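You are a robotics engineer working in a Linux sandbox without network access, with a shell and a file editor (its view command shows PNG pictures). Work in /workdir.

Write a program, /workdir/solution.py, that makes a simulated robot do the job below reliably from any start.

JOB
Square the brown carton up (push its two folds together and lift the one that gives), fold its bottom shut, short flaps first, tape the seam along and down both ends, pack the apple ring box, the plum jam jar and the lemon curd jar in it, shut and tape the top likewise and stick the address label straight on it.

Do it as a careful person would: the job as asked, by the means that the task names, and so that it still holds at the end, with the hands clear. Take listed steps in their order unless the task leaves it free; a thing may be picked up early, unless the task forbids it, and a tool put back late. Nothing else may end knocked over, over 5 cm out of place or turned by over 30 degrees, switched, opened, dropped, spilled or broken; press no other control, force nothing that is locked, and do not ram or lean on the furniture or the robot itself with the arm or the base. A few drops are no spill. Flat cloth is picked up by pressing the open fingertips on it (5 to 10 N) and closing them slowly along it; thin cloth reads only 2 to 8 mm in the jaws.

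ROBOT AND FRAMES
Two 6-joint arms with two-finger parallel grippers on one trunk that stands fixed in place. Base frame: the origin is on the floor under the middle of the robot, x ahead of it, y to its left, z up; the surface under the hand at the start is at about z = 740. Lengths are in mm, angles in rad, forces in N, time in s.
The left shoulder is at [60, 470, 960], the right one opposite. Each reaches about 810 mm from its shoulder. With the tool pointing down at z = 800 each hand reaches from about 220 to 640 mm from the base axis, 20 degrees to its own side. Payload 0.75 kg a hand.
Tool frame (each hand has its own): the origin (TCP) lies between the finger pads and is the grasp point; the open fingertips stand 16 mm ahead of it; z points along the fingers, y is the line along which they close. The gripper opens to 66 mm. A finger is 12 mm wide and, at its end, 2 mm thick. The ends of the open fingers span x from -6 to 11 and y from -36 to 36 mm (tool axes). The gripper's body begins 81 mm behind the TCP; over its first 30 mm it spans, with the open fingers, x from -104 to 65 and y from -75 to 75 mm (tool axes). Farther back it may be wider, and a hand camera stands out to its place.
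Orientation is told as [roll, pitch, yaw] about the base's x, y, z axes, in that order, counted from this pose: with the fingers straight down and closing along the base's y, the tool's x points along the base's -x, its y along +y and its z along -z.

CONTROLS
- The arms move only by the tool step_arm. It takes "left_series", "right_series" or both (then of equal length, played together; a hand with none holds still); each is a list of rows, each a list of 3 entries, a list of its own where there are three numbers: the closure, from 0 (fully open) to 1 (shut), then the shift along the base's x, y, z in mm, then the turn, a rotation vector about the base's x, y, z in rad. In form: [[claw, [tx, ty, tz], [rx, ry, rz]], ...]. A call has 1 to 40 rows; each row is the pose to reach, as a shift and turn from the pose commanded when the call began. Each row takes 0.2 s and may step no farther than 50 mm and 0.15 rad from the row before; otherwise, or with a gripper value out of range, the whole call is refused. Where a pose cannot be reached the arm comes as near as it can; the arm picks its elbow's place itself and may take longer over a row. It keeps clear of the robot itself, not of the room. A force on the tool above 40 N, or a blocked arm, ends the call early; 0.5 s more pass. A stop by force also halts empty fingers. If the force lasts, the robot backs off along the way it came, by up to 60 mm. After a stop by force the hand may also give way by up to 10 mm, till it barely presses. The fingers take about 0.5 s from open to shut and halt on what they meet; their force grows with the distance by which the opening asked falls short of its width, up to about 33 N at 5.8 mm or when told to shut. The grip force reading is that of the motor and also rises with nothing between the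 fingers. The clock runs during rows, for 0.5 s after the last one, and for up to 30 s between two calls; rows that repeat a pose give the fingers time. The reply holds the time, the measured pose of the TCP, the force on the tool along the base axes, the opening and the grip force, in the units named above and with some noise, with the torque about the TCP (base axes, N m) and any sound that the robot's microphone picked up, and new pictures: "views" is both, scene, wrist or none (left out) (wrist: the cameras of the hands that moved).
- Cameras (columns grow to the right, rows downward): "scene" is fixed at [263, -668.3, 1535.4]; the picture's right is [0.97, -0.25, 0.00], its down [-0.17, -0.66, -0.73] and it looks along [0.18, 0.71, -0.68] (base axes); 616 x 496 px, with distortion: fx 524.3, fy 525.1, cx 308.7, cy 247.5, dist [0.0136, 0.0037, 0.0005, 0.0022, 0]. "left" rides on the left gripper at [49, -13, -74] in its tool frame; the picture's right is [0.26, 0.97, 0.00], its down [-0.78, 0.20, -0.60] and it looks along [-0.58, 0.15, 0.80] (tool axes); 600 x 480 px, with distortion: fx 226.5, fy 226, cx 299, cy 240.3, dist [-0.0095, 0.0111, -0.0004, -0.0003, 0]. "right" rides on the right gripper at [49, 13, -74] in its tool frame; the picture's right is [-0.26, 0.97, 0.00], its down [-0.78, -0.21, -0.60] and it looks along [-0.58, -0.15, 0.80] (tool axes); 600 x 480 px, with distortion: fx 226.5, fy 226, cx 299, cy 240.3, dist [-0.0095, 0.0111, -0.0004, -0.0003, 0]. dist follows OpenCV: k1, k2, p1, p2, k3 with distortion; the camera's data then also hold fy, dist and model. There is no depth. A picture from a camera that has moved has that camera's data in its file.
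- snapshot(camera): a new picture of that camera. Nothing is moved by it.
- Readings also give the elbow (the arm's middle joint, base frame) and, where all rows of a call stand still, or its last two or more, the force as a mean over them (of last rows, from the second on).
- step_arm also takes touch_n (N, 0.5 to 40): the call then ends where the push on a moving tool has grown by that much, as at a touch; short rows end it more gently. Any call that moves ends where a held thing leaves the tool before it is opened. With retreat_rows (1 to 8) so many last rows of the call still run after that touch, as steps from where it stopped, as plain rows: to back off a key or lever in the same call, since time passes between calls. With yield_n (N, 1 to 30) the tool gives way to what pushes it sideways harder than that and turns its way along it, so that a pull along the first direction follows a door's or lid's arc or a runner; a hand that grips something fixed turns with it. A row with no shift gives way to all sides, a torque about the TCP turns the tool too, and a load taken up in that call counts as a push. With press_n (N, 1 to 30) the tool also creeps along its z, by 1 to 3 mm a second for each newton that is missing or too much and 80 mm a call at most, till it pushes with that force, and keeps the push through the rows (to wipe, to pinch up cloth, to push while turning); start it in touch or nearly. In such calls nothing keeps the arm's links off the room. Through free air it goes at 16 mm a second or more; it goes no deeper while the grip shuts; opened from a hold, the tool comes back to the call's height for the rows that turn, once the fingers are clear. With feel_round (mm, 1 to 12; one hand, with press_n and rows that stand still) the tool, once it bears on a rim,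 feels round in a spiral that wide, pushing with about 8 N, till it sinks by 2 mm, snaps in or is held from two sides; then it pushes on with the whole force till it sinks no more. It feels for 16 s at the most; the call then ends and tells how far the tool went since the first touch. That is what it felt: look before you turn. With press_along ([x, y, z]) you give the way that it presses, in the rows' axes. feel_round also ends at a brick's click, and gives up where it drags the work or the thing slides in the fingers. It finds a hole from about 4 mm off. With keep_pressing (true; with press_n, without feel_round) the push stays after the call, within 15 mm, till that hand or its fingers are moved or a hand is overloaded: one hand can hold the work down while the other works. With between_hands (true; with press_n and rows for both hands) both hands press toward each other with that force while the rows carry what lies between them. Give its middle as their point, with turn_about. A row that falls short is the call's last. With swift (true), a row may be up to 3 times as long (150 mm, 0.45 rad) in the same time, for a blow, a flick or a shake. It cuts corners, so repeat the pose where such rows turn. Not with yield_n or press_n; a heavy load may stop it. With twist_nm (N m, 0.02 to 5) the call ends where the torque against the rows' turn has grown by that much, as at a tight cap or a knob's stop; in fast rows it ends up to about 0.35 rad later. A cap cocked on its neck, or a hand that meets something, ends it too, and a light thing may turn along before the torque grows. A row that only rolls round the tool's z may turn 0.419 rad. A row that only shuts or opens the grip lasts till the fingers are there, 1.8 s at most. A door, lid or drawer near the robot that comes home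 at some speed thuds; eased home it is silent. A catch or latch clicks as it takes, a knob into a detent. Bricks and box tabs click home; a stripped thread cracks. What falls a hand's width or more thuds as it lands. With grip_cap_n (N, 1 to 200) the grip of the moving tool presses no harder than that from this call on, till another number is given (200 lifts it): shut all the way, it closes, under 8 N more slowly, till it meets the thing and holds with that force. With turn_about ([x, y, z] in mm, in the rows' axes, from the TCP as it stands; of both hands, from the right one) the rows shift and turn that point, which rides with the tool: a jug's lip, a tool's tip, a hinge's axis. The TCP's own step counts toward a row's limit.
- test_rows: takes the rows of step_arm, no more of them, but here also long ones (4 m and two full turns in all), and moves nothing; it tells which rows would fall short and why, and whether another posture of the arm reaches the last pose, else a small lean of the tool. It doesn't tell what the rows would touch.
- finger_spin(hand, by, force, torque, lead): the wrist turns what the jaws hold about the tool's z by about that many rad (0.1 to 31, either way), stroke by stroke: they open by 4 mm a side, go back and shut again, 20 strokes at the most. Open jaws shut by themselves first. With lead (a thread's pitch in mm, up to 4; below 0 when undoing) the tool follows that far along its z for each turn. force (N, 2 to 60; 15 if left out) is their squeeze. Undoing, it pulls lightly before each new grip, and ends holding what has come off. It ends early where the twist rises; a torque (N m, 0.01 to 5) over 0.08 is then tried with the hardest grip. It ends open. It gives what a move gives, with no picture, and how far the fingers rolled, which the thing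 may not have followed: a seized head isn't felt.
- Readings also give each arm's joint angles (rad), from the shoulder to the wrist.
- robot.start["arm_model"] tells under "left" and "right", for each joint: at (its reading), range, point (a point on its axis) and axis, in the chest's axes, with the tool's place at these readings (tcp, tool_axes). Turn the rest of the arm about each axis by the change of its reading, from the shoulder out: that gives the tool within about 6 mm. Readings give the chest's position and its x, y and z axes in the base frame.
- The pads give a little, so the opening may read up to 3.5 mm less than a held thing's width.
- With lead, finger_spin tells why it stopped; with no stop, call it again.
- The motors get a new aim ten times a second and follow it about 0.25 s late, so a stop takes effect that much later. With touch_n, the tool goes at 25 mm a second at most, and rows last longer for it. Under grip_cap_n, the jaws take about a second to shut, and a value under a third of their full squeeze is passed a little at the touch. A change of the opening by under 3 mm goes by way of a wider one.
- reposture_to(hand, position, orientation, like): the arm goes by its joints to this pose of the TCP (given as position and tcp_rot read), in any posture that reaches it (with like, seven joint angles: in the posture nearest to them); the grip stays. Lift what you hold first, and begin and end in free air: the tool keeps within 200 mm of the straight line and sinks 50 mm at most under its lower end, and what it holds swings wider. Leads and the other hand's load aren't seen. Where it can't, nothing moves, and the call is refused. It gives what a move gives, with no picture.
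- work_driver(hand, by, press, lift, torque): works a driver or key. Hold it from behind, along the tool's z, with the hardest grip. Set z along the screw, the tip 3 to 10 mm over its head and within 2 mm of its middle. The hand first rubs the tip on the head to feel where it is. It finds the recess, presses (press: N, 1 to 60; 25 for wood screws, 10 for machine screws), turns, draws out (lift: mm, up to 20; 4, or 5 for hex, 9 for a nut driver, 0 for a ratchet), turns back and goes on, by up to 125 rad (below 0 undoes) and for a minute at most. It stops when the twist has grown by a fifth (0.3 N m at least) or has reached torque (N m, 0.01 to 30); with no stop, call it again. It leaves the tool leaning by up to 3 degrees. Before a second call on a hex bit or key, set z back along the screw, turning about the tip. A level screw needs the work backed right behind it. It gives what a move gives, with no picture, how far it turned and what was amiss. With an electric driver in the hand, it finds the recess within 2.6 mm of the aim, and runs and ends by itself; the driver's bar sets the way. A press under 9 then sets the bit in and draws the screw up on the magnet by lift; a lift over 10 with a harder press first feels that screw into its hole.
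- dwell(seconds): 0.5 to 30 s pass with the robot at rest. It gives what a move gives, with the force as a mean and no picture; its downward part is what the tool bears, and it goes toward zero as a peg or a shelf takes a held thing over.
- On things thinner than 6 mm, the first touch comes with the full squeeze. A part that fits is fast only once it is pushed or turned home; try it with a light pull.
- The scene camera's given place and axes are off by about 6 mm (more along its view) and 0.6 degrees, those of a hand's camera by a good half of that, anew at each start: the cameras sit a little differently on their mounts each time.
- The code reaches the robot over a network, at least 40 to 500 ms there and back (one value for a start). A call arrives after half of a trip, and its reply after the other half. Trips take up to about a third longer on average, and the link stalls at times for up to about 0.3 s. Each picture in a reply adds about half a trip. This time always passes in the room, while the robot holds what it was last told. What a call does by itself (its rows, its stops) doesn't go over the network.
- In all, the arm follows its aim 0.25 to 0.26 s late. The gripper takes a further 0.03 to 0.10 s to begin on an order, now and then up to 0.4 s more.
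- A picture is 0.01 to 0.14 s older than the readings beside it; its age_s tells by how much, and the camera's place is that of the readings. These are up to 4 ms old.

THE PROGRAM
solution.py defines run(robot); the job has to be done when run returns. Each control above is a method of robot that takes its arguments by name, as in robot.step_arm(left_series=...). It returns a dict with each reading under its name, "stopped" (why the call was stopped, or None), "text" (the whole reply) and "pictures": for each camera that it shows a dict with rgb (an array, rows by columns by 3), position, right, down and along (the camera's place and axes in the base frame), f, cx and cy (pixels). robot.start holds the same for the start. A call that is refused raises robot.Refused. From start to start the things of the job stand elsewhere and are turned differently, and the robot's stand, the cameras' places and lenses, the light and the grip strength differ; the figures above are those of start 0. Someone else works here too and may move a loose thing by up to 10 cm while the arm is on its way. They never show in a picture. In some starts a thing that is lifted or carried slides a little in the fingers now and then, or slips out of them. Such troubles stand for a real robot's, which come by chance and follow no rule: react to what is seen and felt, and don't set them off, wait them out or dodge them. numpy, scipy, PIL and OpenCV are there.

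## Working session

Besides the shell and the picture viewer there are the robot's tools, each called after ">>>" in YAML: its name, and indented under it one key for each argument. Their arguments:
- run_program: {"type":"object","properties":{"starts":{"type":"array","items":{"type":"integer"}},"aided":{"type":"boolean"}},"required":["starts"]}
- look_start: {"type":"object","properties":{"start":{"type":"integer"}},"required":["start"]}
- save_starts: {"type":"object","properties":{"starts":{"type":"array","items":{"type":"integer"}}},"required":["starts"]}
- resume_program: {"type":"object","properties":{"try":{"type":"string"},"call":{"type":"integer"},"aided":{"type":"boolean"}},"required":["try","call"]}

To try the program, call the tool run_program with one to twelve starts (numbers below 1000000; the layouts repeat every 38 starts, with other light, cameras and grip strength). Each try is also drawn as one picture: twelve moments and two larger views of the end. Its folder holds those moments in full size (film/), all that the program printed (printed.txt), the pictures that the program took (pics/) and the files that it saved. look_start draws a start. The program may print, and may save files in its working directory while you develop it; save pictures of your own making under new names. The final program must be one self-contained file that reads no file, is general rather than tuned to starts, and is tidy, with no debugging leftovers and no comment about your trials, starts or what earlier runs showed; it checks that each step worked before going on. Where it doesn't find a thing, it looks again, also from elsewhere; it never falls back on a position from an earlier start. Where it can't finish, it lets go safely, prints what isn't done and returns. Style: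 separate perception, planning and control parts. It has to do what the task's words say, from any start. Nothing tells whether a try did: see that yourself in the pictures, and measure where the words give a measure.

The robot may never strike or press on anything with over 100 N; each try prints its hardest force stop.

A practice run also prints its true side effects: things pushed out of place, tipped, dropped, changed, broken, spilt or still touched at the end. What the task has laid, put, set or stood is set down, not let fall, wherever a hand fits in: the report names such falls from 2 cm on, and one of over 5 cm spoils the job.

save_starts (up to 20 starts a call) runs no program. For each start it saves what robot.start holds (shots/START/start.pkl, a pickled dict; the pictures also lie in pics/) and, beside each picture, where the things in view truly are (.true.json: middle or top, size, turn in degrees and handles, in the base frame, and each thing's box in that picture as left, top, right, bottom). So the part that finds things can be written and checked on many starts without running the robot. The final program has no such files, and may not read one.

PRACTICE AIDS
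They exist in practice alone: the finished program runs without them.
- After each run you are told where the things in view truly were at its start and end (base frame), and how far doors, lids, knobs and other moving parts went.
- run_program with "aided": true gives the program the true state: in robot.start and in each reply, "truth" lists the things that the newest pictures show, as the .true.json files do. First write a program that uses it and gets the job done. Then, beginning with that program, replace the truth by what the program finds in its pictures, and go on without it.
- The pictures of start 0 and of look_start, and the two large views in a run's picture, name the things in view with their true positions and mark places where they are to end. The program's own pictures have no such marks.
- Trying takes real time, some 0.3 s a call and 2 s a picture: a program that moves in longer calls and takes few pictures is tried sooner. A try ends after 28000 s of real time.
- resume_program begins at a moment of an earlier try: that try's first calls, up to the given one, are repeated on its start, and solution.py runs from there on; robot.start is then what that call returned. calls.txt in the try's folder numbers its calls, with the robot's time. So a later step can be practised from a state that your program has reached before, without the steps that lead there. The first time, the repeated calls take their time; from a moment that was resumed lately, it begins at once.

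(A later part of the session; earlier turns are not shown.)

```bash
cd /workdir; sed -n 317,472p src/6_job.py
```

```text
        nearest = min(footprint(solid(name, scene.places[name]))[:, 1].min() for name in GOODS)
        spot = scene.spot(0)
        goal = vec(spot[0], min(spot[1] + 80, nearest - 62), MAT)
        for at, along in (crease + Z * 20, u), (goal + Z * 20, -Y), (goal, -Y):
            squeeze(at, along, 135, 58, 8, 58, 46)
        for stage in (125, 68, 3, 60, 52), (110, 75, 2, 60, 55), (100, 78, 0, 60, 55):
            squeeze(goal, -Y, *stage)
        right.shift(-Y * 35, step=10)
        body.go({LEFT: [moved(left.aim, vec(0, 35, 15))], RIGHT: [moved(right.aim, vec(0, -10, 60))]}, step=10)
        body.go({LEFT: [moved(left.aim, vec(-20, 60, 50))], RIGHT: [moved(right.aim, vec(-20, -50, 90))]})
        scene.carton = Carton(goal[0] - 3, goal[1] - 84, 0, 8, 0, OPEN, OPEN)

    def lift_fold(self, place, height, force):
        """Push the folds together, the right fingertips in the crack of theirs, and lift that one."""
        body, left, right = self.body, self.left, self.right
        u = heading(place[2])
        body.go({hand: [pose] for hand, pose in zip(HANDS, at_folds(place, 13, 20))}, step=15, learn=FLAT)
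        body.go({LEFT: [at_folds(place, 6, -4)[0]], RIGHT: [at_folds(place, 8, height)[1]]}, step=6)
        right.settle(0.6)
        body.go({LEFT: [at_folds(place, 3, -4)[0]], RIGHT: [at_folds(place, 2, height)[1]]},
                {LEFT: u * 6, RIGHT: -u * 8}, least=4)
        for angle, share in (4, 0.75), (8, 1):
            line = u * cos(angle) + Z * sin(angle)
            fold = level(place, MAT + height) - u * 185 + line * 372
            body.go({LEFT: [left.aim], RIGHT: [tip(fold, right.aim.R)]},
                    {LEFT: u * force * share * 0.7, RIGHT: -line * force * share}, step=8)

    # ---- moving the opened carton -------------------------------------------

    def reach_for_walls(self, poses_for, flipped, closure):
        """Bring both hands near the long walls, to poses that follow the carton as it is seen."""
        for attempt in range(4):
            for hand, pose in poses_for(self.scene.carton).items():
                self.travel(self.body.arms[hand], pose, flipped=flipped, closure=closure, margin=20)
            if self.look_at_carton(self.left, self.right) < 10:
                return
        raise Trouble("the carton does not stay in its place")

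    def clamp(self, poses, n, force, **options):
        self.body.go({hand: [step[hand] for step in poses] for hand in HANDS},
                     {LEFT: -n * force, RIGHT: n * force}, **options)

    def trim_together(self, mask):
        """Trim away what both hands miss in the mean, which leaves their squeeze as it is."""
        miss = (self.left.miss() + self.right.miss()) / 2
        for arm in self.left, self.right:
            arm.trim = np.clip(arm.trim + mask * miss, -25, 25)

    def roll(self):
        """Clamp the carton by its long walls and roll it a quarter turn away from the robot."""
        rolls = self.scene.carton.rolls
        ahead, above, first, last_tilt = ((0, 42, -90, 65), (-5, 15, -80, 50), (-18, 50, -90, 42))[rolls]

        def hold(carton):
            return carton.middle + carton.e * ahead + Z * above

        def wall(carton):
            return 82 + (0 if rolls % 2 else 100 * abs(sin(carton.skew)))

        if rolls == 1:
            self.centre_carton(45)
        else:
            self.look_at_carton(self.left, self.right, free=(self.right, self.left))
        self.reach_for_walls(lambda c: clamping(hold(c) + Z * 30, c.yaw, first, wall(c) + 36, 65), True, 0.2)
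        carton = self.scene.carton
        after = Carton(*self.scene.spot(rolls + 1), 0, rolls + 1, carton.bottom, carton.top)
        start = hold(carton)
        end = after.middle + after.e * above - Z * ahead
        self.clamp([clamping(start, carton.yaw, first, wall(carton) + 18, 65)], carton.n, 0, step=15)
        self.trim_together(EVERY_WAY)
        self.clamp([clamping(start, carton.yaw, first, 82, 65)], carton.n, 0, step=8)
        self.clamp([clamping(start, carton.yaw, first, 82, 65)], carton.n, 7, least=4)
        require(150 < norm(self.left.tip - self.right.tip) < 190, "the carton is not between the hands")

        def rolled(share, height):
            return clamping(level(start + (end - start) * share, height), carton.yaw + (after.yaw - carton.yaw) * share,
                            first + 90 * share, 82, 65 + (last_tilt - 65) * share)

        top = 945 if rolls else 955
        self.clamp([rolled(i / 9, top + min(0, end[2] + 40 - top) * max(0, i - 5) / 4) for i in range(10)],
                   after.n, 7, step=12)
        for height in range(32, -33, -8):
            self.trim_together(FLAT * (height > 10))
            self.clamp([rolled(1, end[2] + height)], after.n, 7, step=6)
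            borne = -(self.left.miss()[2] + self.right.miss()[2]) / 2
            if height == 32:
                unborne = borne
            elif borne - unborne > 4:
                break
        self.clamp([rolled(1, end[2] + height + 5)], after.n, 0, least=3)
        self.scene.carton = after
        self.leave_walls()

    def leave_walls(self):
        e, n = self.scene.carton.e, self.scene.carton.n
        for out, shift, step in (28, ZERO, 8), (45, Z * 70 - e * 10, 25):
            self.body.go({LEFT: [moved(self.left.aim, shift + n * out)],
                          RIGHT: [moved(self.right.aim, shift - n * out)]}, step=step)

    def centre_carton(self, tolerance):
        """Find the standing carton and, if it is too far off, slide it to the work spot between both hands."""
        def hold(carton, up=0, half_gap=82):
            return clamping(carton.middle + Z * (up + (-25 if carton.rolls == 1 else 25)), carton.yaw, 0, half_gap, 50)

        goal = self.scene.spot(self.scene.carton.rolls)
        for attempt in range(4):
            self.look_at_carton(self.left, self.right, free=(self.right, self.left))
            off = goal - self.scene.carton[:3]
            if norm(off[:2]) < tolerance and abs(off[2]) < tolerance / 3:
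                return
            self.reach_for_walls(lambda c: hold(c, 30, 125), False, 0)
            start = carton = self.scene.carton
            self.clamp([hold(carton, 0, 100)], carton.n, 0, step=15)
            self.clamp([hold(carton)], carton.n, 6, step=5)
            for share in (0.3, 0.6, 0.9, 1, 1):
                carton = Carton(*(start[:3] + (goal - start[:3]) * share), *start[3:])
                self.clamp([hold(carton)], carton.n, 6, step=8)
                self.trim_together(EVERY_WAY * 0.7)
            self.clamp([hold(carton)], carton.n, 0, least=3)
            self.scene.carton = carton
            self.leave_walls()
        raise Trouble("the carton could not be moved to where the hands reach it")

    # ---- folding ------------------------------------------------------------

    def set_flaps(self, angles):
        self.scene.carton = self.scene.carton.with_flaps(angles)

    def fold_shut(self):
        """Fold the upper flaps in, short ones first; the left hand ends holding both long ones."""
        self.centre_carton(22)
        self.fold_near_flap()
        self.fold_far_flap()
        self.fold_left_flap()
        self.fold_right_flap()
        self.hand_over()

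    def fold_near_flap(self):
        """Fold the near flap and press on it; the right hand backs the carton up at the far flap."""
        body, left, right = self.body, self.left, self.right
        for attempt in range(4):
            carton = self.scene.carton
            self.travel(left, moved(at_near_flap(carton, 0), Z * 5 - carton.e * 35), flipped=False, closure=1)
            self.travel(right, moved(at_far_flap(carton, 0, 55), Z * 50 + carton.e * 15), flipped=False, closure=0)
            if self.look_at_carton(left, right) < 10:
                break
            self.rest(right)
            self.centre_carton(22)
        carton = self.scene.carton
        e = carton.e
        body.go({LEFT: [moved(at_near_flap(carton, 0), -e * 10)], RIGHT: [moved(at_far_flap(carton, 0, 55), e * 12)]},
                step=8, learn=EVERY_WAY)
        for near, far, force in (0, 0, 0), (14, 12, 4), (30, 24, 4), (46, 32, 3.5), (60, 34, 2.5), (74, 32, 1.5):
            body.go({LEFT: [at_near_flap(carton, near)], RIGHT: [at_far_flap(carton, far, 55)]},
                    {LEFT: e * force - Z * 6 * sin(near), RIGHT: -e * force}, step=8, learn=EVERY_WAY * (near < 65))
        left.trim = left.trim * FLAT
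```

```bash
cd /workdir; W=200 tmp/L 062 '== 8' | grep -v 'carton #\|centre_carton' | sed -e 's/ bb=90 fb=90 lb=90 rb=90//' | head -120
```

```text
== 8 pack the goods #423 t=808 real=625
> pack_goods #423 t=808
 > move #426 t=808 plum jam jar 
 > pick #426 t=808 left plum jam jar -20 
 find #434 plum jam jar [330 234 -0] err [-3.1 -0.3  0. ] true [333 234 -9 775 0]
 #435 pick:1631 l[338 231 818] m[1 -1 1] F[1 -1 3] g64 r[365 -417 993] m[2 0 -1] F[2 1 -1] g64
 #436 pick:1633 l[338 231 788] m[1 -1 1] F[-0 -1 1] g64 r[365 -417 993] m[2 0 -1] F[2 -1 -1] g64
 #437 pick:1634 l[337 231 787] m[1 -1 1] F[0 -0 1] g48 r[365 -417 993] m[2 0 -1] F[2 0 0] g64
 #438 pick:1639 l[338 231 818] m[0 -1 1] F[1 0 -6] g48 r[365 -417 993] m[2 0 -1] F[2 0 -0] g64
 < pick True [398 -144 792 0 89] bb=89 fb=90 lb=90 rb=90
 #439 carry:1656 l[306 57 816] m[1 -0 -1] F[0 -1 0] g48 r[364 -417 993] m[3 0 -1] F[2 -0 -1] g64
 #440 move:1669 l[306 58 790] m[2 -0 0] F[0 1 4] g48 r[364 -417 993] m[3 0 -1] F[2 0 -0] g64
 #441 move:1670 l[306 57 791] m[2 -0 -0] F[1 -1 0] g66 r[364 -417 993] m[3 0 -1] F[2 1 0] g64
 #442 move:1671 l[308 55 860] m[-1 2 0] F[1 -0 -3] g66 r[364 -417 993] m[3 0 -1] F[2 -1 0] g64
 find #444 plum jam jar [303 63 -0] err [-0.6 -0.6  0. ] true [304 64 -49 777 0]
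 < move  [398 -144 792 0 89] bb=89 fb=90 lb=90 rb=90
 > pick #448 t=855 right plum jam jar 60 
 find #452 plum jam jar [304 66 0] err [0.1 2.3 0. ] true [304 64 -49 777 0]
 #453 pick:1631 l[364 255 998] m[2 0 -1] F[3 -1 -0] g66 r[309 74 822] m[-0 -0 -3] F[0 1 1] g64
 #454 settle:1305 l[364 256 998] m[2 0 -1] F[2 -1 -1] g66 r[308 74 819] m[0 -0 -0] F[0 0 2] g64
 #455 pick:1633 l[364 256 998] m[2 0 -1] F[2 -1 0] g66 r[309 74 788] m[-1 0 1] F[-0 1 2] g64
 #456 pick:1634 l[364 256 998] m[2 0 -1] F[1 0 -1] g66 r[309 74 788] m[-1 -0 0] F[-0 -0 4] g50
 #457 pick:1639 l[364 256 998] m[2 0 -1] F[2 -1 -1] g66 r[307 73 810] m[2 0 9] F[0 2 -6] g46
 < pick True [398 -144 792 0 89] bb=89 fb=90 lb=90 rb=90
 > put_in #457 t=875 plum jam jar 1 1
 #458 carry:1656 l[363 255 998] m[2 1 -2] F[1 -0 -0] g66 r[412 -99 988] m[0 1 4] F[-0 -0 -1] g46
 #462 put_in:1709 l[363 255 999] m[2 1 -2] F[2 0 -0] g66 r[411 -101 985] m[0 1 6] F[5 4 -1] g46
 #463 settle:1305 l[363 255 999] m[2 1 -2] F[1 -0 -1] g66 r[413 -100 992] m[-1 0 -1] F[0 1 -5] g46
 #464 put_in:1711 l[363 255 999] m[2 1 -2] F[1 -1 -0] g66 r[419 -99 867] m[1 0 -5] F[1 1 -0] g46
 #465 put_in:1712 l[363 255 999] m[2 1 -2] F[2 1 -1] g66 r[431 -97 821] m[1 -2 -4] F[-3 -2 -1] g46
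 #466 put_in:1714 l[363 255 999] m[2 0 -2] F[1 -0 -0] g66 r[431 -99 804] m[1 -1 -4] F[-1 1 4] g46
 #467 put_in:1715 l[363 256 999] m[3 0 -2] F[1 -1 -2] g66 r[431 -99 804] m[0 -0 -5] F[-0 0 -0] g66
 #468 put_in:1716 l[363 256 999] m[3 0 -2] F[1 -0 -1] g66 r[427 -99 834] m[1 -0 -2] F[1 1 -2] g66
 #469 put_in:1717 l[363 256 999] m[2 0 -2] F[0 -1 -1] g66 r[414 -99 955] m[-1 -0 -3] F[0 0 -2] g66
 #470 put_in:1718 l[363 256 999] m[2 0 -2] F[0 1 0] g66 r[414 -98 986] m[-1 -2 -5] F[-1 0 -4] g66
 < put_in  [398 -144 792 0 89] bb=89 fb=90 lb=90 rb=90
 > move #473 t=903 lemon curd jar 
 > pick #473 t=903 left lemon curd jar -40 
 find #477 lemon curd jar [420 259 -0] err [-1.6  0.8  0. ] true [422 258 123 775 0]
 #478 pick:1631 l[428 253 820] m[-0 -0 -1] F[-0 -0 1] g66 r[365 -416 993] m[2 -2 -1] F[3 -0 -0] g66
 #479 settle:1305 l[427 254 818] m[0 -1 0] F[1 -1 2] g66 r[365 -416 993] m[2 -2 -1] F[3 -0 -0] g66
 #480 pick:1633 l[427 254 787] m[0 -1 1] F[0 0 2] g66 r[365 -416 993] m[2 -2 -1] F[2 -0 0] g66
 #481 pick:1634 l[427 254 787] m[1 -1 1] F[-0 1 5] g49 r[365 -415 993] m[2 -2 -1] F[2 -0 -0] g66
 #482 pick:1639 l[427 253 817] m[1 0 2] F[0 0 -6] g48 r[365 -415 993] m[2 -2 -1] F[2 -1 -1] g66
 < pick True [398 -144 792 0 89] bb=89 fb=90 lb=90 rb=90
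 #483 carry:1656 l[307 58 815] m[1 -0 0] F[-0 -1 -0] g48 r[365 -415 994] m[2 -2 -2] F[2 0 -0] g66
 #484 move:1669 l[307 57 792] m[1 1 -1] F[-1 1 7] g48 r[365 -415 994] m[2 -2 -2] F[2 -0 -0] g66
 #485 move:1670 l[308 57 792] m[-0 1 -1] F[-1 0 0] g66 r[365 -415 994] m[2 -2 -2] F[1 -0 -2] g66
 #486 move:1671 l[308 57 859] m[-0 0 1] F[-0 0 -3] g66 r[365 -415 994] m[2 -2 -2] F[1 -0 1] g66
 find #488 lemon curd jar [305 63 0] err [-0.1 -0.4  0. ] true [305 63 104 777 0]
 < move  [398 -144 792 0 89] bb=89 fb=90 lb=90 rb=90
 > pick #492 t=949 right lemon curd jar 60 
 find #496 lemon curd jar False err False true [305 63 104 777 0]
 find #496 lemon curd jar False err False true [305 63 104 777 0]
 find #507 lemon curd jar [302 63 -0] err [-3.1 -0.4  0. ] true [305 63 104 777 0]
 < pick False [398 -144 792 0 89] bb=89 fb=90 lb=90 rb=90
 > pick #510 t=1000 right lemon curd jar 60 
 find #514 lemon curd jar False err False true [305 63 104 777 0]
 find #514 lemon curd jar [366 272 0] err [ 61.1 208.7   0. ] true [305 63 104 777 0]
 < pick False [398 -144 792 0 89] bb=89 fb=90 lb=90 rb=90
 > move #517 t=1012 lemon curd jar 
 > pick #517 t=1012 left lemon curd jar -80 
 find #521 lemon curd jar False err False true [305 63 104 777 0]
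 find #521 lemon curd jar [303 65 -0] err [-2.2  1.8  0. ] true [305 63 104 777 0]
 < pick False [398 -144 792 0 89] bb=89 fb=90 lb=90 rb=90
 < move  [398 -144 792 0 89] bb=89 fb=90 lb=90 rb=90
 > pick #524 t=1029 right lemon curd jar 60 
 find #528 lemon curd jar False err False true [305 63 104 777 0]
 find #528 lemon curd jar False err False true [305 63 104 777 0]
 find #539 lemon curd jar [302 63 -0] err [-3.1 -0.4  0. ] true [305 63 104 777 0]
 < pick False [398 -144 792 0 89] bb=89 fb=90 lb=90 rb=90
 > pick #542 t=1085 right lemon curd jar 60 
 find #546 lemon curd jar False err False true [305 63 104 777 0]
 find #546 lemon curd jar [367 273 -0] err [ 61.5 209.8   0. ] true [305 63 104 777 0]
 < pick False [398 -144 792 0 89] bb=89 fb=90 lb=90 rb=90
 > move #549 t=1096 lemon curd jar 
 > pick #549 t=1096 left lemon curd jar -80 
 find #553 lemon curd jar False err False true [305 63 104 777 0]
 find #553 lemon curd jar [303 65 -0] err [-2.2  1.8  0. ] true [305 63 104 777 0]
 < pick False [398 -144 792 0 89] bb=89 fb=90 lb=90 rb=90
 < move  [398 -144 792 0 89] bb=89 fb=90 lb=90 rb=90
 > pick #556 t=1113 right lemon curd jar 60 
 find #560 lemon curd jar False err False true [305 63 104 777 0]
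 find #560 lemon curd jar [366 272 -0] err [ 61.3 209.2   0. ] true [305 63 104 777 0]
 < pick False [398 -144 792 0 89] bb=89 fb=90 lb=90 rb=90
 > move #563 t=1129 lemon curd jar 
 > pick #563 t=1129 left lemon curd jar -80 
 find #567 lemon curd jar False err False true [305 63 104 777 0]
 find #567 lemon curd jar [303 65 -0] err [-2.2  1.8  0. ] true [305 63 104 777 0]
 < pick False [398 -144 792 0 89] bb=89 fb=90 lb=90 rb=90
 < move  [398 -144 792 0 89] bb=89 fb=90 lb=90 rb=90
 > pick #570 t=1147 right lemon curd jar 60 
 find #574 lemon curd jar False err False true [305 63 104 777 0]
 find #574 lemon curd jar [366 272 0] err [ 61.1 208.9   0. ] true [305 63 104 777 0]
 < pick False [398 -144 792 0 89] bb=89 fb=90 lb=90 rb=90
 > move #577 t=1163 lemon curd jar 
 > pick #577 t=1163 left lemon curd jar -80 
 find #581 lemon curd jar False err False true [305 63 104 777 0]
 find #581 lemon curd jar [303 65 -0] err [-2.2  1.8  0. ] true [305 63 104 777 0]
 < pick False [398 -144 792 0 89] bb=89 fb=90 lb=90 rb=90
 < move  [398 -144 792 0 89] bb=89 fb=90 lb=90 rb=90
 > pick #584 t=1180 right lemon curd jar 60 
 find #588 lemon curd jar False err False true [305 63 104 777 0]
 find #588 lemon curd jar [366 271 -0] err [ 61.  208.1   0. ] true [305 63 104 777 0]
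 < pick False [398 -144 792 0 89] bb=89 fb=90 lb=90 rb=90
 > move #591 t=1196 lemon curd jar 
 > pick #591 t=1196 left lemon curd jar -80 
 find #595 lemon curd jar False err False true [305 63 104 777 0]
 find #595 lemon curd jar [303 65 0] err [-2.2  1.9  0. ] true [305 63 104 777 0]
 < pick False [398 -144 792 0 89] bb=89 fb=90 lb=90 rb=90
 < move  [398 -144 792 0 89] bb=89 fb=90 lb=90 rb=90
 > pick #598 t=1212 right lemon curd jar 60 
 find #602 lemon curd jar False err False true [305 63 104 777 0]
 find #602 lemon curd jar [366 272 -0] err [ 61.3 208.9   0. ] true [305 63 104 777 0]
 < pick False [398 -144 792 0 89] bb=89 fb=90 lb=90 rb=90
 > move #605 t=1228 lemon curd jar 
 > pick #605 t=1228 left lemon curd jar -80 
 find #609 lemon curd jar False err False true [305 63 104 777 0]
 find #609 lemon curd jar [303 65 -0] err [-2.2  1.8  0. ] true [305 63 104 777 0]
 < pick False [398 -144 792 0 89] bb=89 fb=90 lb=90 rb=90
```

```bash
cd /workdir; mkdir -p data/062; cp runs/062_start10/views.pkl runs/062_start10/log.txt data/062/; cat src/2_things.py; cat tmp/cv.py
```

```text
# =============================================================================
# Perception: things
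# =============================================================================

Fit = namedtuple("Fit", "x share count")    # with the share and the count of edge points found
Kind = namedtuple("Kind", "size top yaws patches lines")


def outline(*corners, spacing=6):
    return np.vstack([dotted(corners[i - 1], corners[i], spacing) for i in range(len(corners))])


def rectangle(x0, x1, y0, y1, z, spacing=6):
    return outline((x0, y0, z), (x1, y0, z), (x1, y1, z), (x0, y1, z), spacing=spacing)


def circle(x, y, z, radius, spacing=4):
    angles = np.linspace(0, 360, int(2 * np.pi * radius / spacing), endpoint=False)
    return np.array([[*(vec(x, y, z) + radius * heading(a)), *heading(a + 90)] for a in angles])


def tints(view):
    """How well each pixel has each of the colours by which things are told apart."""
    def ramp(value, none, full):
        return np.clip((value - none) / (full - none), 0, 1)

    rgb = cv2.GaussianBlur(view.rgb, (3, 3), 0).astype(np.float32)
    light = rgb.sum(axis=2)
    r, g, b = np.moveaxis(rgb, 2, 0) / (light + 10)
    light /= np.percentile(light[::8, ::8], 85)
    return {"green": ramp(g - r, 0.01, 0.06) * ramp(g - b, 0, 0.03),
            "purple": ramp(np.minimum(r, b) - g, 0.02, 0.08),
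            "yellow": ramp(g - b, 0.17, 0.24) * ramp(r - g, 0.16, 0.11),
            "blue": ramp(b - r, 0.04, 0.12),
            "pale": ramp(light, 0.55, 0.8) * ramp(r - b, 0.15, 0.09),
            "dark": ramp(light, 0.6, 0.45) * ramp(r - b, 0.15, 0.09) * ramp(g - r, 0.09, 0.05)}


def jar(colour):
    return Kind((54, 54, 70), 810, [0], [(colour, 1.3, 0, 0, 34, 34), (colour, -0.8, 0, 0, 80, 80)],
                circle(0, 0, 810, 24.3, 3))


APPLES, JAM, CURD = GOODS = ("apple ring box", "plum jam jar", "lemon curd jar")
FLAT_CARTON, GUN, LABEL = "flat carton", "tape gun", "address label"
GUN_HEIGHT = 769.5
ROLLER = vec(139, -50.5, 0)    # the gun's axes: along the handle, away from the roller's side, across
GUN_LINES = np.vstack([circle(34, 10, 24.2, 53.6), circle(34, 10, 24.2, 36.2), circle(139, -50.5, 25.3, 12),
                       rectangle(-154.4, -26, -26.4, -5.6, 13.6, 4)])
KINDS = {    # patches: colour, weight, middle and size on the thing's top
    JAM: jar("purple"),
    CURD: jar("yellow"),
    APPLES: Kind((115, 50, 62), 802, range(-90, 90, 6),
                 [("pale", 0.5, 0, 0, 98, 26), ("green", -0.3, 0, 0, 98, 26),
                  ("green", 0.3, 0, 21, 112, 7), ("green", 0.3, 0, -21, 112, 7)],
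                 np.vstack([rectangle(-57, 57, -24.5, 24.5, 802), rectangle(-52, 52, -15.5, 15.5, 802)])),
    LABEL: Kind((114, 76, 75), 815, range(-66, 67, 6),
                [("pale", 0.5, 0, 0, 110, 72), ("dark", 0.2, 70, 0, 18, 100),
                 ("dark", 0.15, 26, 49, 100, 14), ("dark", 0.15, 26, -49, 100, 14)],
                rectangle(-57, 57, -38, 38, 815, 4)),
    GUN: Kind((307, 125, 58), 792, range(-180, 180, 6),
              [("blue", 0.5, 34, 10, 50, 50), ("blue", 0.5, -90, -16, 116, 16)],
              placed(GUN_LINES, Z * GUN_HEIGHT, np.eye(3))),
    FLAT_CARTON: Kind((370, 256, 13), 752, range(-138, -41, 3), [],
                      np.vstack([dotted((x0, y0 * side, z), (x1, y1 * side, z)) for side in (1, -1)
                                 for x0, y0, x1, y1, z in (
                                     (-187, 0, -187, 44, 751), (187, 0, 187, 48, 754),
                                     (-183, 50, -183, 124, 751), (183, 52, 183, 128, 755),
                                     (-183, 124, -28, 124, 753), (-22, 128, 183, 128, 755),
                                     (-27.5, 50, -27.5, 124, 754), (-22.5, 52, -22.5, 128, 755))])),
}


def from_above(views, z, middle, half, grain):
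    """The tints on a level square, as a mean over the views, and the points that they belong to."""
    steps = np.arange(-half, half + 1, grain)
    points = level(middle, z) + steps[:, None, None] * X + steps[None, :, None] * Y
    sums, weights = {}, 0
    for view in views:
        uv = np.float32(view.project(points))
        weight = view.sees(points) * (view.K[0, 0] / np.linalg.norm(points - view.p, axis=2)
                                      * np.clip(unit_rows(view.p - points)[..., 2], 0, 1) ** 2)
        weights = weights + weight
        for name, image in tints(view).items():
            sums[name] = sums.get(name, 0) + weight * cv2.remap(image, uv, None, cv2.INTER_LINEAR)
    return {name: total / (weights + 0.01) for name, total in sums.items()}, weights > 0, points


def best_match(layers, patches, yaws, points):
    """Place (x, y, yaw) and score of the best match of coloured patches to a view from above."""
    grain = points[1, 0, 0] - points[0, 0, 0]
    reach = max(np.hypot(abs(x) + length / 2, abs(y) + width / 2) for _, _, x, y, length, width in patches)
    steps = np.arange(-int(reach / grain), int(reach / grain) + 1) * grain
    best = (None, -1)
    for yaw in yaws:
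        u, v = (steps[:, None] * d[0] + steps[None, :] * d[1] for d in (heading(yaw), heading(yaw + 90)))
        score = 0
        for colour, weight, x, y, length, width in patches:
            kernel = (np.clip((length / 2 - abs(u - x)) / grain + 0.5, 0, 1)
                      * np.clip((width / 2 - abs(v - y)) / grain + 0.5, 0, 1))
            score = score + cv2.filter2D(layers[colour], -1, kernel * weight / kernel.sum(),
                                         borderType=cv2.BORDER_CONSTANT)
        at = np.unravel_index(score.argmax(), score.shape)
        best = max(best, (np.r_[points[at][:2], yaw], score[at]), key=lambda option: option[1])
    return best


def shades(rgb):
    """Colours on a scale on which a change of hue counts more than one of light."""
    logs = np.log(np.float32(rgb) + 12)
    light = logs.mean(axis=-1, keepdims=True)
    return 2 * logs - 1.3 * light


def slide(views, lines, panels, x, span, yaw_span):
    """The place (x, y, yaw) near x at which a model's edges lie best on the pictures' edges."""
    steps = np.linspace(-span, span, 21)
    turns = np.linspace(-yaw_span, yaw_span, 11) if yaw_span else [0]
    shifts = (steps[:, None, None] * X + steps[None, :, None] * Y).reshape(-1, 1, 3)
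    pivot, scores = level(x, 0), np.zeros((len(turns), len(shifts)))
    for view in views:
        shown = lines[view.sees(lines[:, :3], panels)]
        if len(shown) < 5:
            continue
        shown = shown[::1 + len(shown) // 200]
        along = view.project(shown[:, :3] + shown[:, 3:]) - view.project(shown[:, :3])
        slant = np.round(np.arctan2(along[:, 1], along[:, 0]) / np.radians(30)).astype(int) % 6
        image = cv2.GaussianBlur(shades(view.rgb), (0, 0), 1)
        dv, du = np.gradient(image, axis=(0, 1))
        blur = max(1, span / 14 * view.K[0, 0] / np.median(np.linalg.norm(shown[:, :3] - view.p, axis=1)))
        maps = []
        for a in range(0, 180, 30):
            edge = (np.linalg.norm(dv * cos(a) - du * sin(a), axis=2)
                    - np.linalg.norm(du * cos(a) + dv * sin(a), axis=2))
            edge = np.sqrt(np.clip(edge / 0.08, 0, 1))
            maps.append(np.pad(cv2.GaussianBlur(edge, (0, 0), blur)[1:-1, 1:-1], 1))
        for score, yaw in zip(scores, turns):
            uv = view.project(pivot + (shown[:, :3] - pivot) @ turn(Z, yaw).T + shifts)
            uv = np.clip(np.round(uv), 0, np.array(view.rgb.shape[1::-1]) - 1).astype(int)
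            score += np.array(maps)[slant, uv[..., 1], uv[..., 0]].sum(axis=1)
    i, j = np.unravel_index(scores.argmax(), scores.shape)
    return x + np.r_[shifts[j, 0, :2], turns[i], np.zeros(len(x) - 3)] if scores.any() else x


def edge_marks(view, lines, panels, reach):
    """Which of a model's edge points are in view and show as edges, with their pixels and normals."""
    offsets = np.arange(-reach - 1.5, reach + 1.6, 0.5)
    uv, across, colours, seen = view.profiles(lines[:, :3], lines[:, 3:], offsets)
    seen &= view.sees(lines[:, :3], panels)
    colours, offsets = shades(colours), offsets[2:-2]
    step = np.linalg.norm(colours[:, 4:] - colours[:, :-4], axis=2)
    shift, height = peaks(step * (1 - 0.3 * (offsets / offsets[-1]) ** 2), offsets)
    found = seen & (height > 0.06)
    return seen, found, (uv + shift[:, None] * across)[found], across[found]


def fit(views, model, start, doubt, reaches=(4, 2.5, 1.5)):
    """Fit a model, which gives edges and hiding panels for its parameters, to the pictures."""
    def misses(x):
        points = model(x)[0][:, :3]
        return np.concatenate([((view.project(points[found]) - uv) * across).sum(axis=1) / noise
                               for view, noise, (_, found, uv, across) in zip(views, noises, marks)])

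    x = start = np.asarray(start, float)
    noises = [0.5 + 0.5 * view.K[0, 0] / norm(model(x)[0][:, :3].mean(axis=0) - view.p) for view in views]
    for reach in reaches:
        marks = [edge_marks(view, *model(x), reach * noise) for view, noise in zip(views, noises)]
        x = start + doubt * least_squares(lambda d: np.r_[softened(misses(start + d * doubt) * 5 / reach), d],
                                          (x - start) / doubt, max_nfev=6).x
    count = int((np.abs(misses(x)) < 1).sum())
    return Fit(x, count / max(1, sum(seen.sum() for seen, *_ in marks)), count)


def find(views, name, middle, half, mat=None):
    """Place (x, y, yaw) of a thing that rests within half of a middle, or None."""
    def model(x):
        return placed(kind.lines, level(x, 0), turn(Z, x[2])), ()

    kind = KINDS[name]
    layers, seen, points = from_above(views, kind.top, middle, half + max(kind.size) / 2, 3 + half // 150)
    patches = kind.patches
    if name == FLAT_CARTON:
        on_mat = (np.abs(points - mat)[..., :2] < MAT_HALF - 8).all(axis=2)
        layers["cover"] = seen * (on_mat * (1 - layers["green"]) - layers["green"])
        patches = [("cover", 1, 0, 0, 370, 254)]
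    x, score = best_match(layers, patches, kind.yaws, points)
    if score < 0.45:
        return None
    x = slide(views, *model(x), x, 12, 5 * (len(kind.yaws) > 1))
    found = fit(views, model, x, vec(10, 10, 5))
    return found.x if found.share > 0.4 and found.count > 20 else None


NEAR_FLAP, FAR_FLAP, LEFT_FLAP, RIGHT_FLAP = range(4)
OPEN, SHUT = (0,) * 4, (90,) * 4


class Carton(namedtuple("Carton", "x y yaw skew rolls bottom top")):
    """The opened carton after some quarter rolls: 0 lying, 1 bottom up, 2 lying, 3 upright.

    For each end it holds the angles by which the four flaps are folded in (None: not known).
    """

    LONG, SHORT, FLAP = 107.0, 81.5, 80.0    # from the middle to the walls; a flap's length

    @property
    def e(self):
        return heading(self.yaw)

    @property
    def n(self):
        return heading(self.yaw + 90)

    @property
    def middle(self):
        return vec(self.x, self.y, (850, 870.5, 850, 792)[self.rolls])

    @property
    def rim(self):
        """The middle between the creases of the upper long flaps."""
        return self.middle + Z * 48

    @property
    def upper(self):
        return self.bottom if self.rolls == 1 else self.top

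    def with_flaps(self, angles):
        """The carton with some of its upper flaps at other angles."""
        upper = tuple(angles.get(flap, angle) for flap, angle in enumerate(self.upper))
        return self._replace(**{"bottom" if self.rolls == 1 else "top": upper})

    @property
    def solid(self):
        lines = self.with_flaps({flap: 0 for flap in range(4) if self.upper[flap] is None}).model()[0]
        local = (lines[:, :3] - self.middle) @ turn(Z, self.yaw)
        low, high = local.min(axis=0), local.max(axis=0)
        return box(self.middle + turn(Z, self.yaw) @ (low + high) / 2, high - low + 4, self.yaw)

    def sides(self):
        """For each wall: the ways along it and outward, its half length, its distance, its creases' height."""
        R = turn(Z, self.yaw) @ turn(Y, 90 * (self.rolls - 1))
        long, short = (X, heading(90 + self.skew)) if self.rolls % 2 else (heading(self.skew), Y)
        long, short = R @ long * (-1 if self.rolls == 3 else 1), R @ short
        return ([(short, long * side, self.SHORT, self.LONG, R[:, 2] * 44) for side in (-1, 1)]
                + [(long, short * side, self.LONG, self.SHORT, R[:, 2] * 48) for side in (1, -1)])

    def flap(self, which, end, angle):
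        """Free edges and panel of a flap at the bottom (1) or top (-1) end."""
        along, out, half, away, crease = self.sides()[which]
        up, edge = unit(crease) * end, along * (half - 4.3)
        hinge = self.middle + out * away + crease * end
        way, face = up * cos(angle) - out * sin(angle), out * cos(angle) + up * sin(angle)
        lines = [dotted(*(hinge + face * 1.5 + edge * k + way * reach for reach in (3, self.FLAP))) for k in (1, -1)]
        lines.append(dotted(*(hinge + face * 0.5 + edge * k + way * self.FLAP for k in (1, -1))))
        return np.vstack(lines), [hinge - edge, edge * 2, way * self.FLAP]

    def model(self):
        """Edges, and panels that hide edges."""
        lines, panels, sides = [], [], self.sides()
        for which, (along, out, half, away, crease) in enumerate(sides):
            up, face = unit(crease), self.middle + out * away
            corner = face + out * 1.5 + along * (half + 1) * np.sign(np.cross(along, out) @ up)
            lines.append(dotted(corner - up * 44, corner + up * 44))
            panels.append([face - along * half - crease, along * half * 2, crease * 2])
            for end, flaps in (1, self.bottom), (-1, self.top):
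                if flaps == SHUT:
                    lines.append(dotted(*(face + out * 0.8 + along * (half - 4.3) * k + (crease + up * 2.3) * end
                                          for k in (1, -1))))
                    panels.append([face + crease * end - along * half, along * half * 2, -out * away])
                elif flaps[which] is not None:
                    edges, panel = self.flap(which, end, flaps[which])
                    lines.append(edges)
                    panels.append(panel)
        return np.vstack(lines), np.array(panels)


def find_carton(views, carton, span):
    """The carton near where it is thought to be, and how well it fits the pictures."""
    def model(x):
        return Carton(*x, *carton[4:]).model()

    def from_skew(skew):
        x = np.r_[carton[:3], skew]
        for reach in (span, span / 4) if span > 40 else (span,):
            x = slide(views, *model(x), x, reach, 3 + reach / 4)
        return fit(views, model, x, vec(10, 10, 5, 6), (5, 4, 2.5, 1.5))

    found = from_skew(carton.skew)
    if carton.rolls == 0 and found.share < 0.55:
        found = max([found] + [from_skew(skew) for skew in (3, 13, 20)], key=lambda option: option.share)
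    return Carton(*found.x, *carton[4:]), found


def flap_evidence(views, carton, which, angles):
    """For each angle of an upper flap: how many of its edge points show, less those that fail to."""
    end, panels = 1 if carton.rolls == 1 else -1, carton.with_flaps({which: None}).model()[1]
    evidence = np.zeros(len(angles))
    for (i, angle), view in itertools.product(enumerate(angles), views):
        lines = carton.flap(which, end, angle)[0]
        scale = view.K[0, 0] / norm(lines[:, :3].mean(axis=0) - view.p)
        seen, found, _, _ = edge_marks(view, lines, panels, 1 + 2 * scale)
        evidence[i] += found.sum() - 0.5 * seen.sum()
    return evidence


def find_in_hand(view, lines, expected):
    """Pose, in the tool frame, of a thing in the hand that took the picture, or None."""
    def pose(x):
        R = spin(np.radians(x[3:]))
        return Pose(R @ expected.p + x[:3], R @ expected.R)

    def model(x):
        return placed(placed(lines, *pose(x)), *view.tool), ()

    found = fit([view], model, np.zeros(6), vec(4, 1.5, 4, 3, 8, 3), (14, 8, 4, 2, 1.5))
    return pose(found.x) if found.share > 0.5 and found.count > 20 else None
import sys,pickle,time; sys.path.insert(0,'/workdir/tmp')
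from sold import *
import sold
def load(f):
    with open(f,'rb') as h:
        while True:
            try: yield pickle.load(h)
            except EOFError: return
class R: pass
def truth(T):
    r=R(); r.T=T; return sold._true_carton(r)
def true_flaps(T,rolls,c):
    end='bottom' if rolls==1 else 'top'; out=[None]*4
    for k,t in T.items():
        if end+' flap' in k:
            d=vec(*t['centre'])-c.middle; a,b=d@c.e,d@c.n
            i=(0 if a<0 else 1) if k.split()[0] in('left','right') else (2 if b>0 else 3)
            out[i]=t['now']
    return out
```

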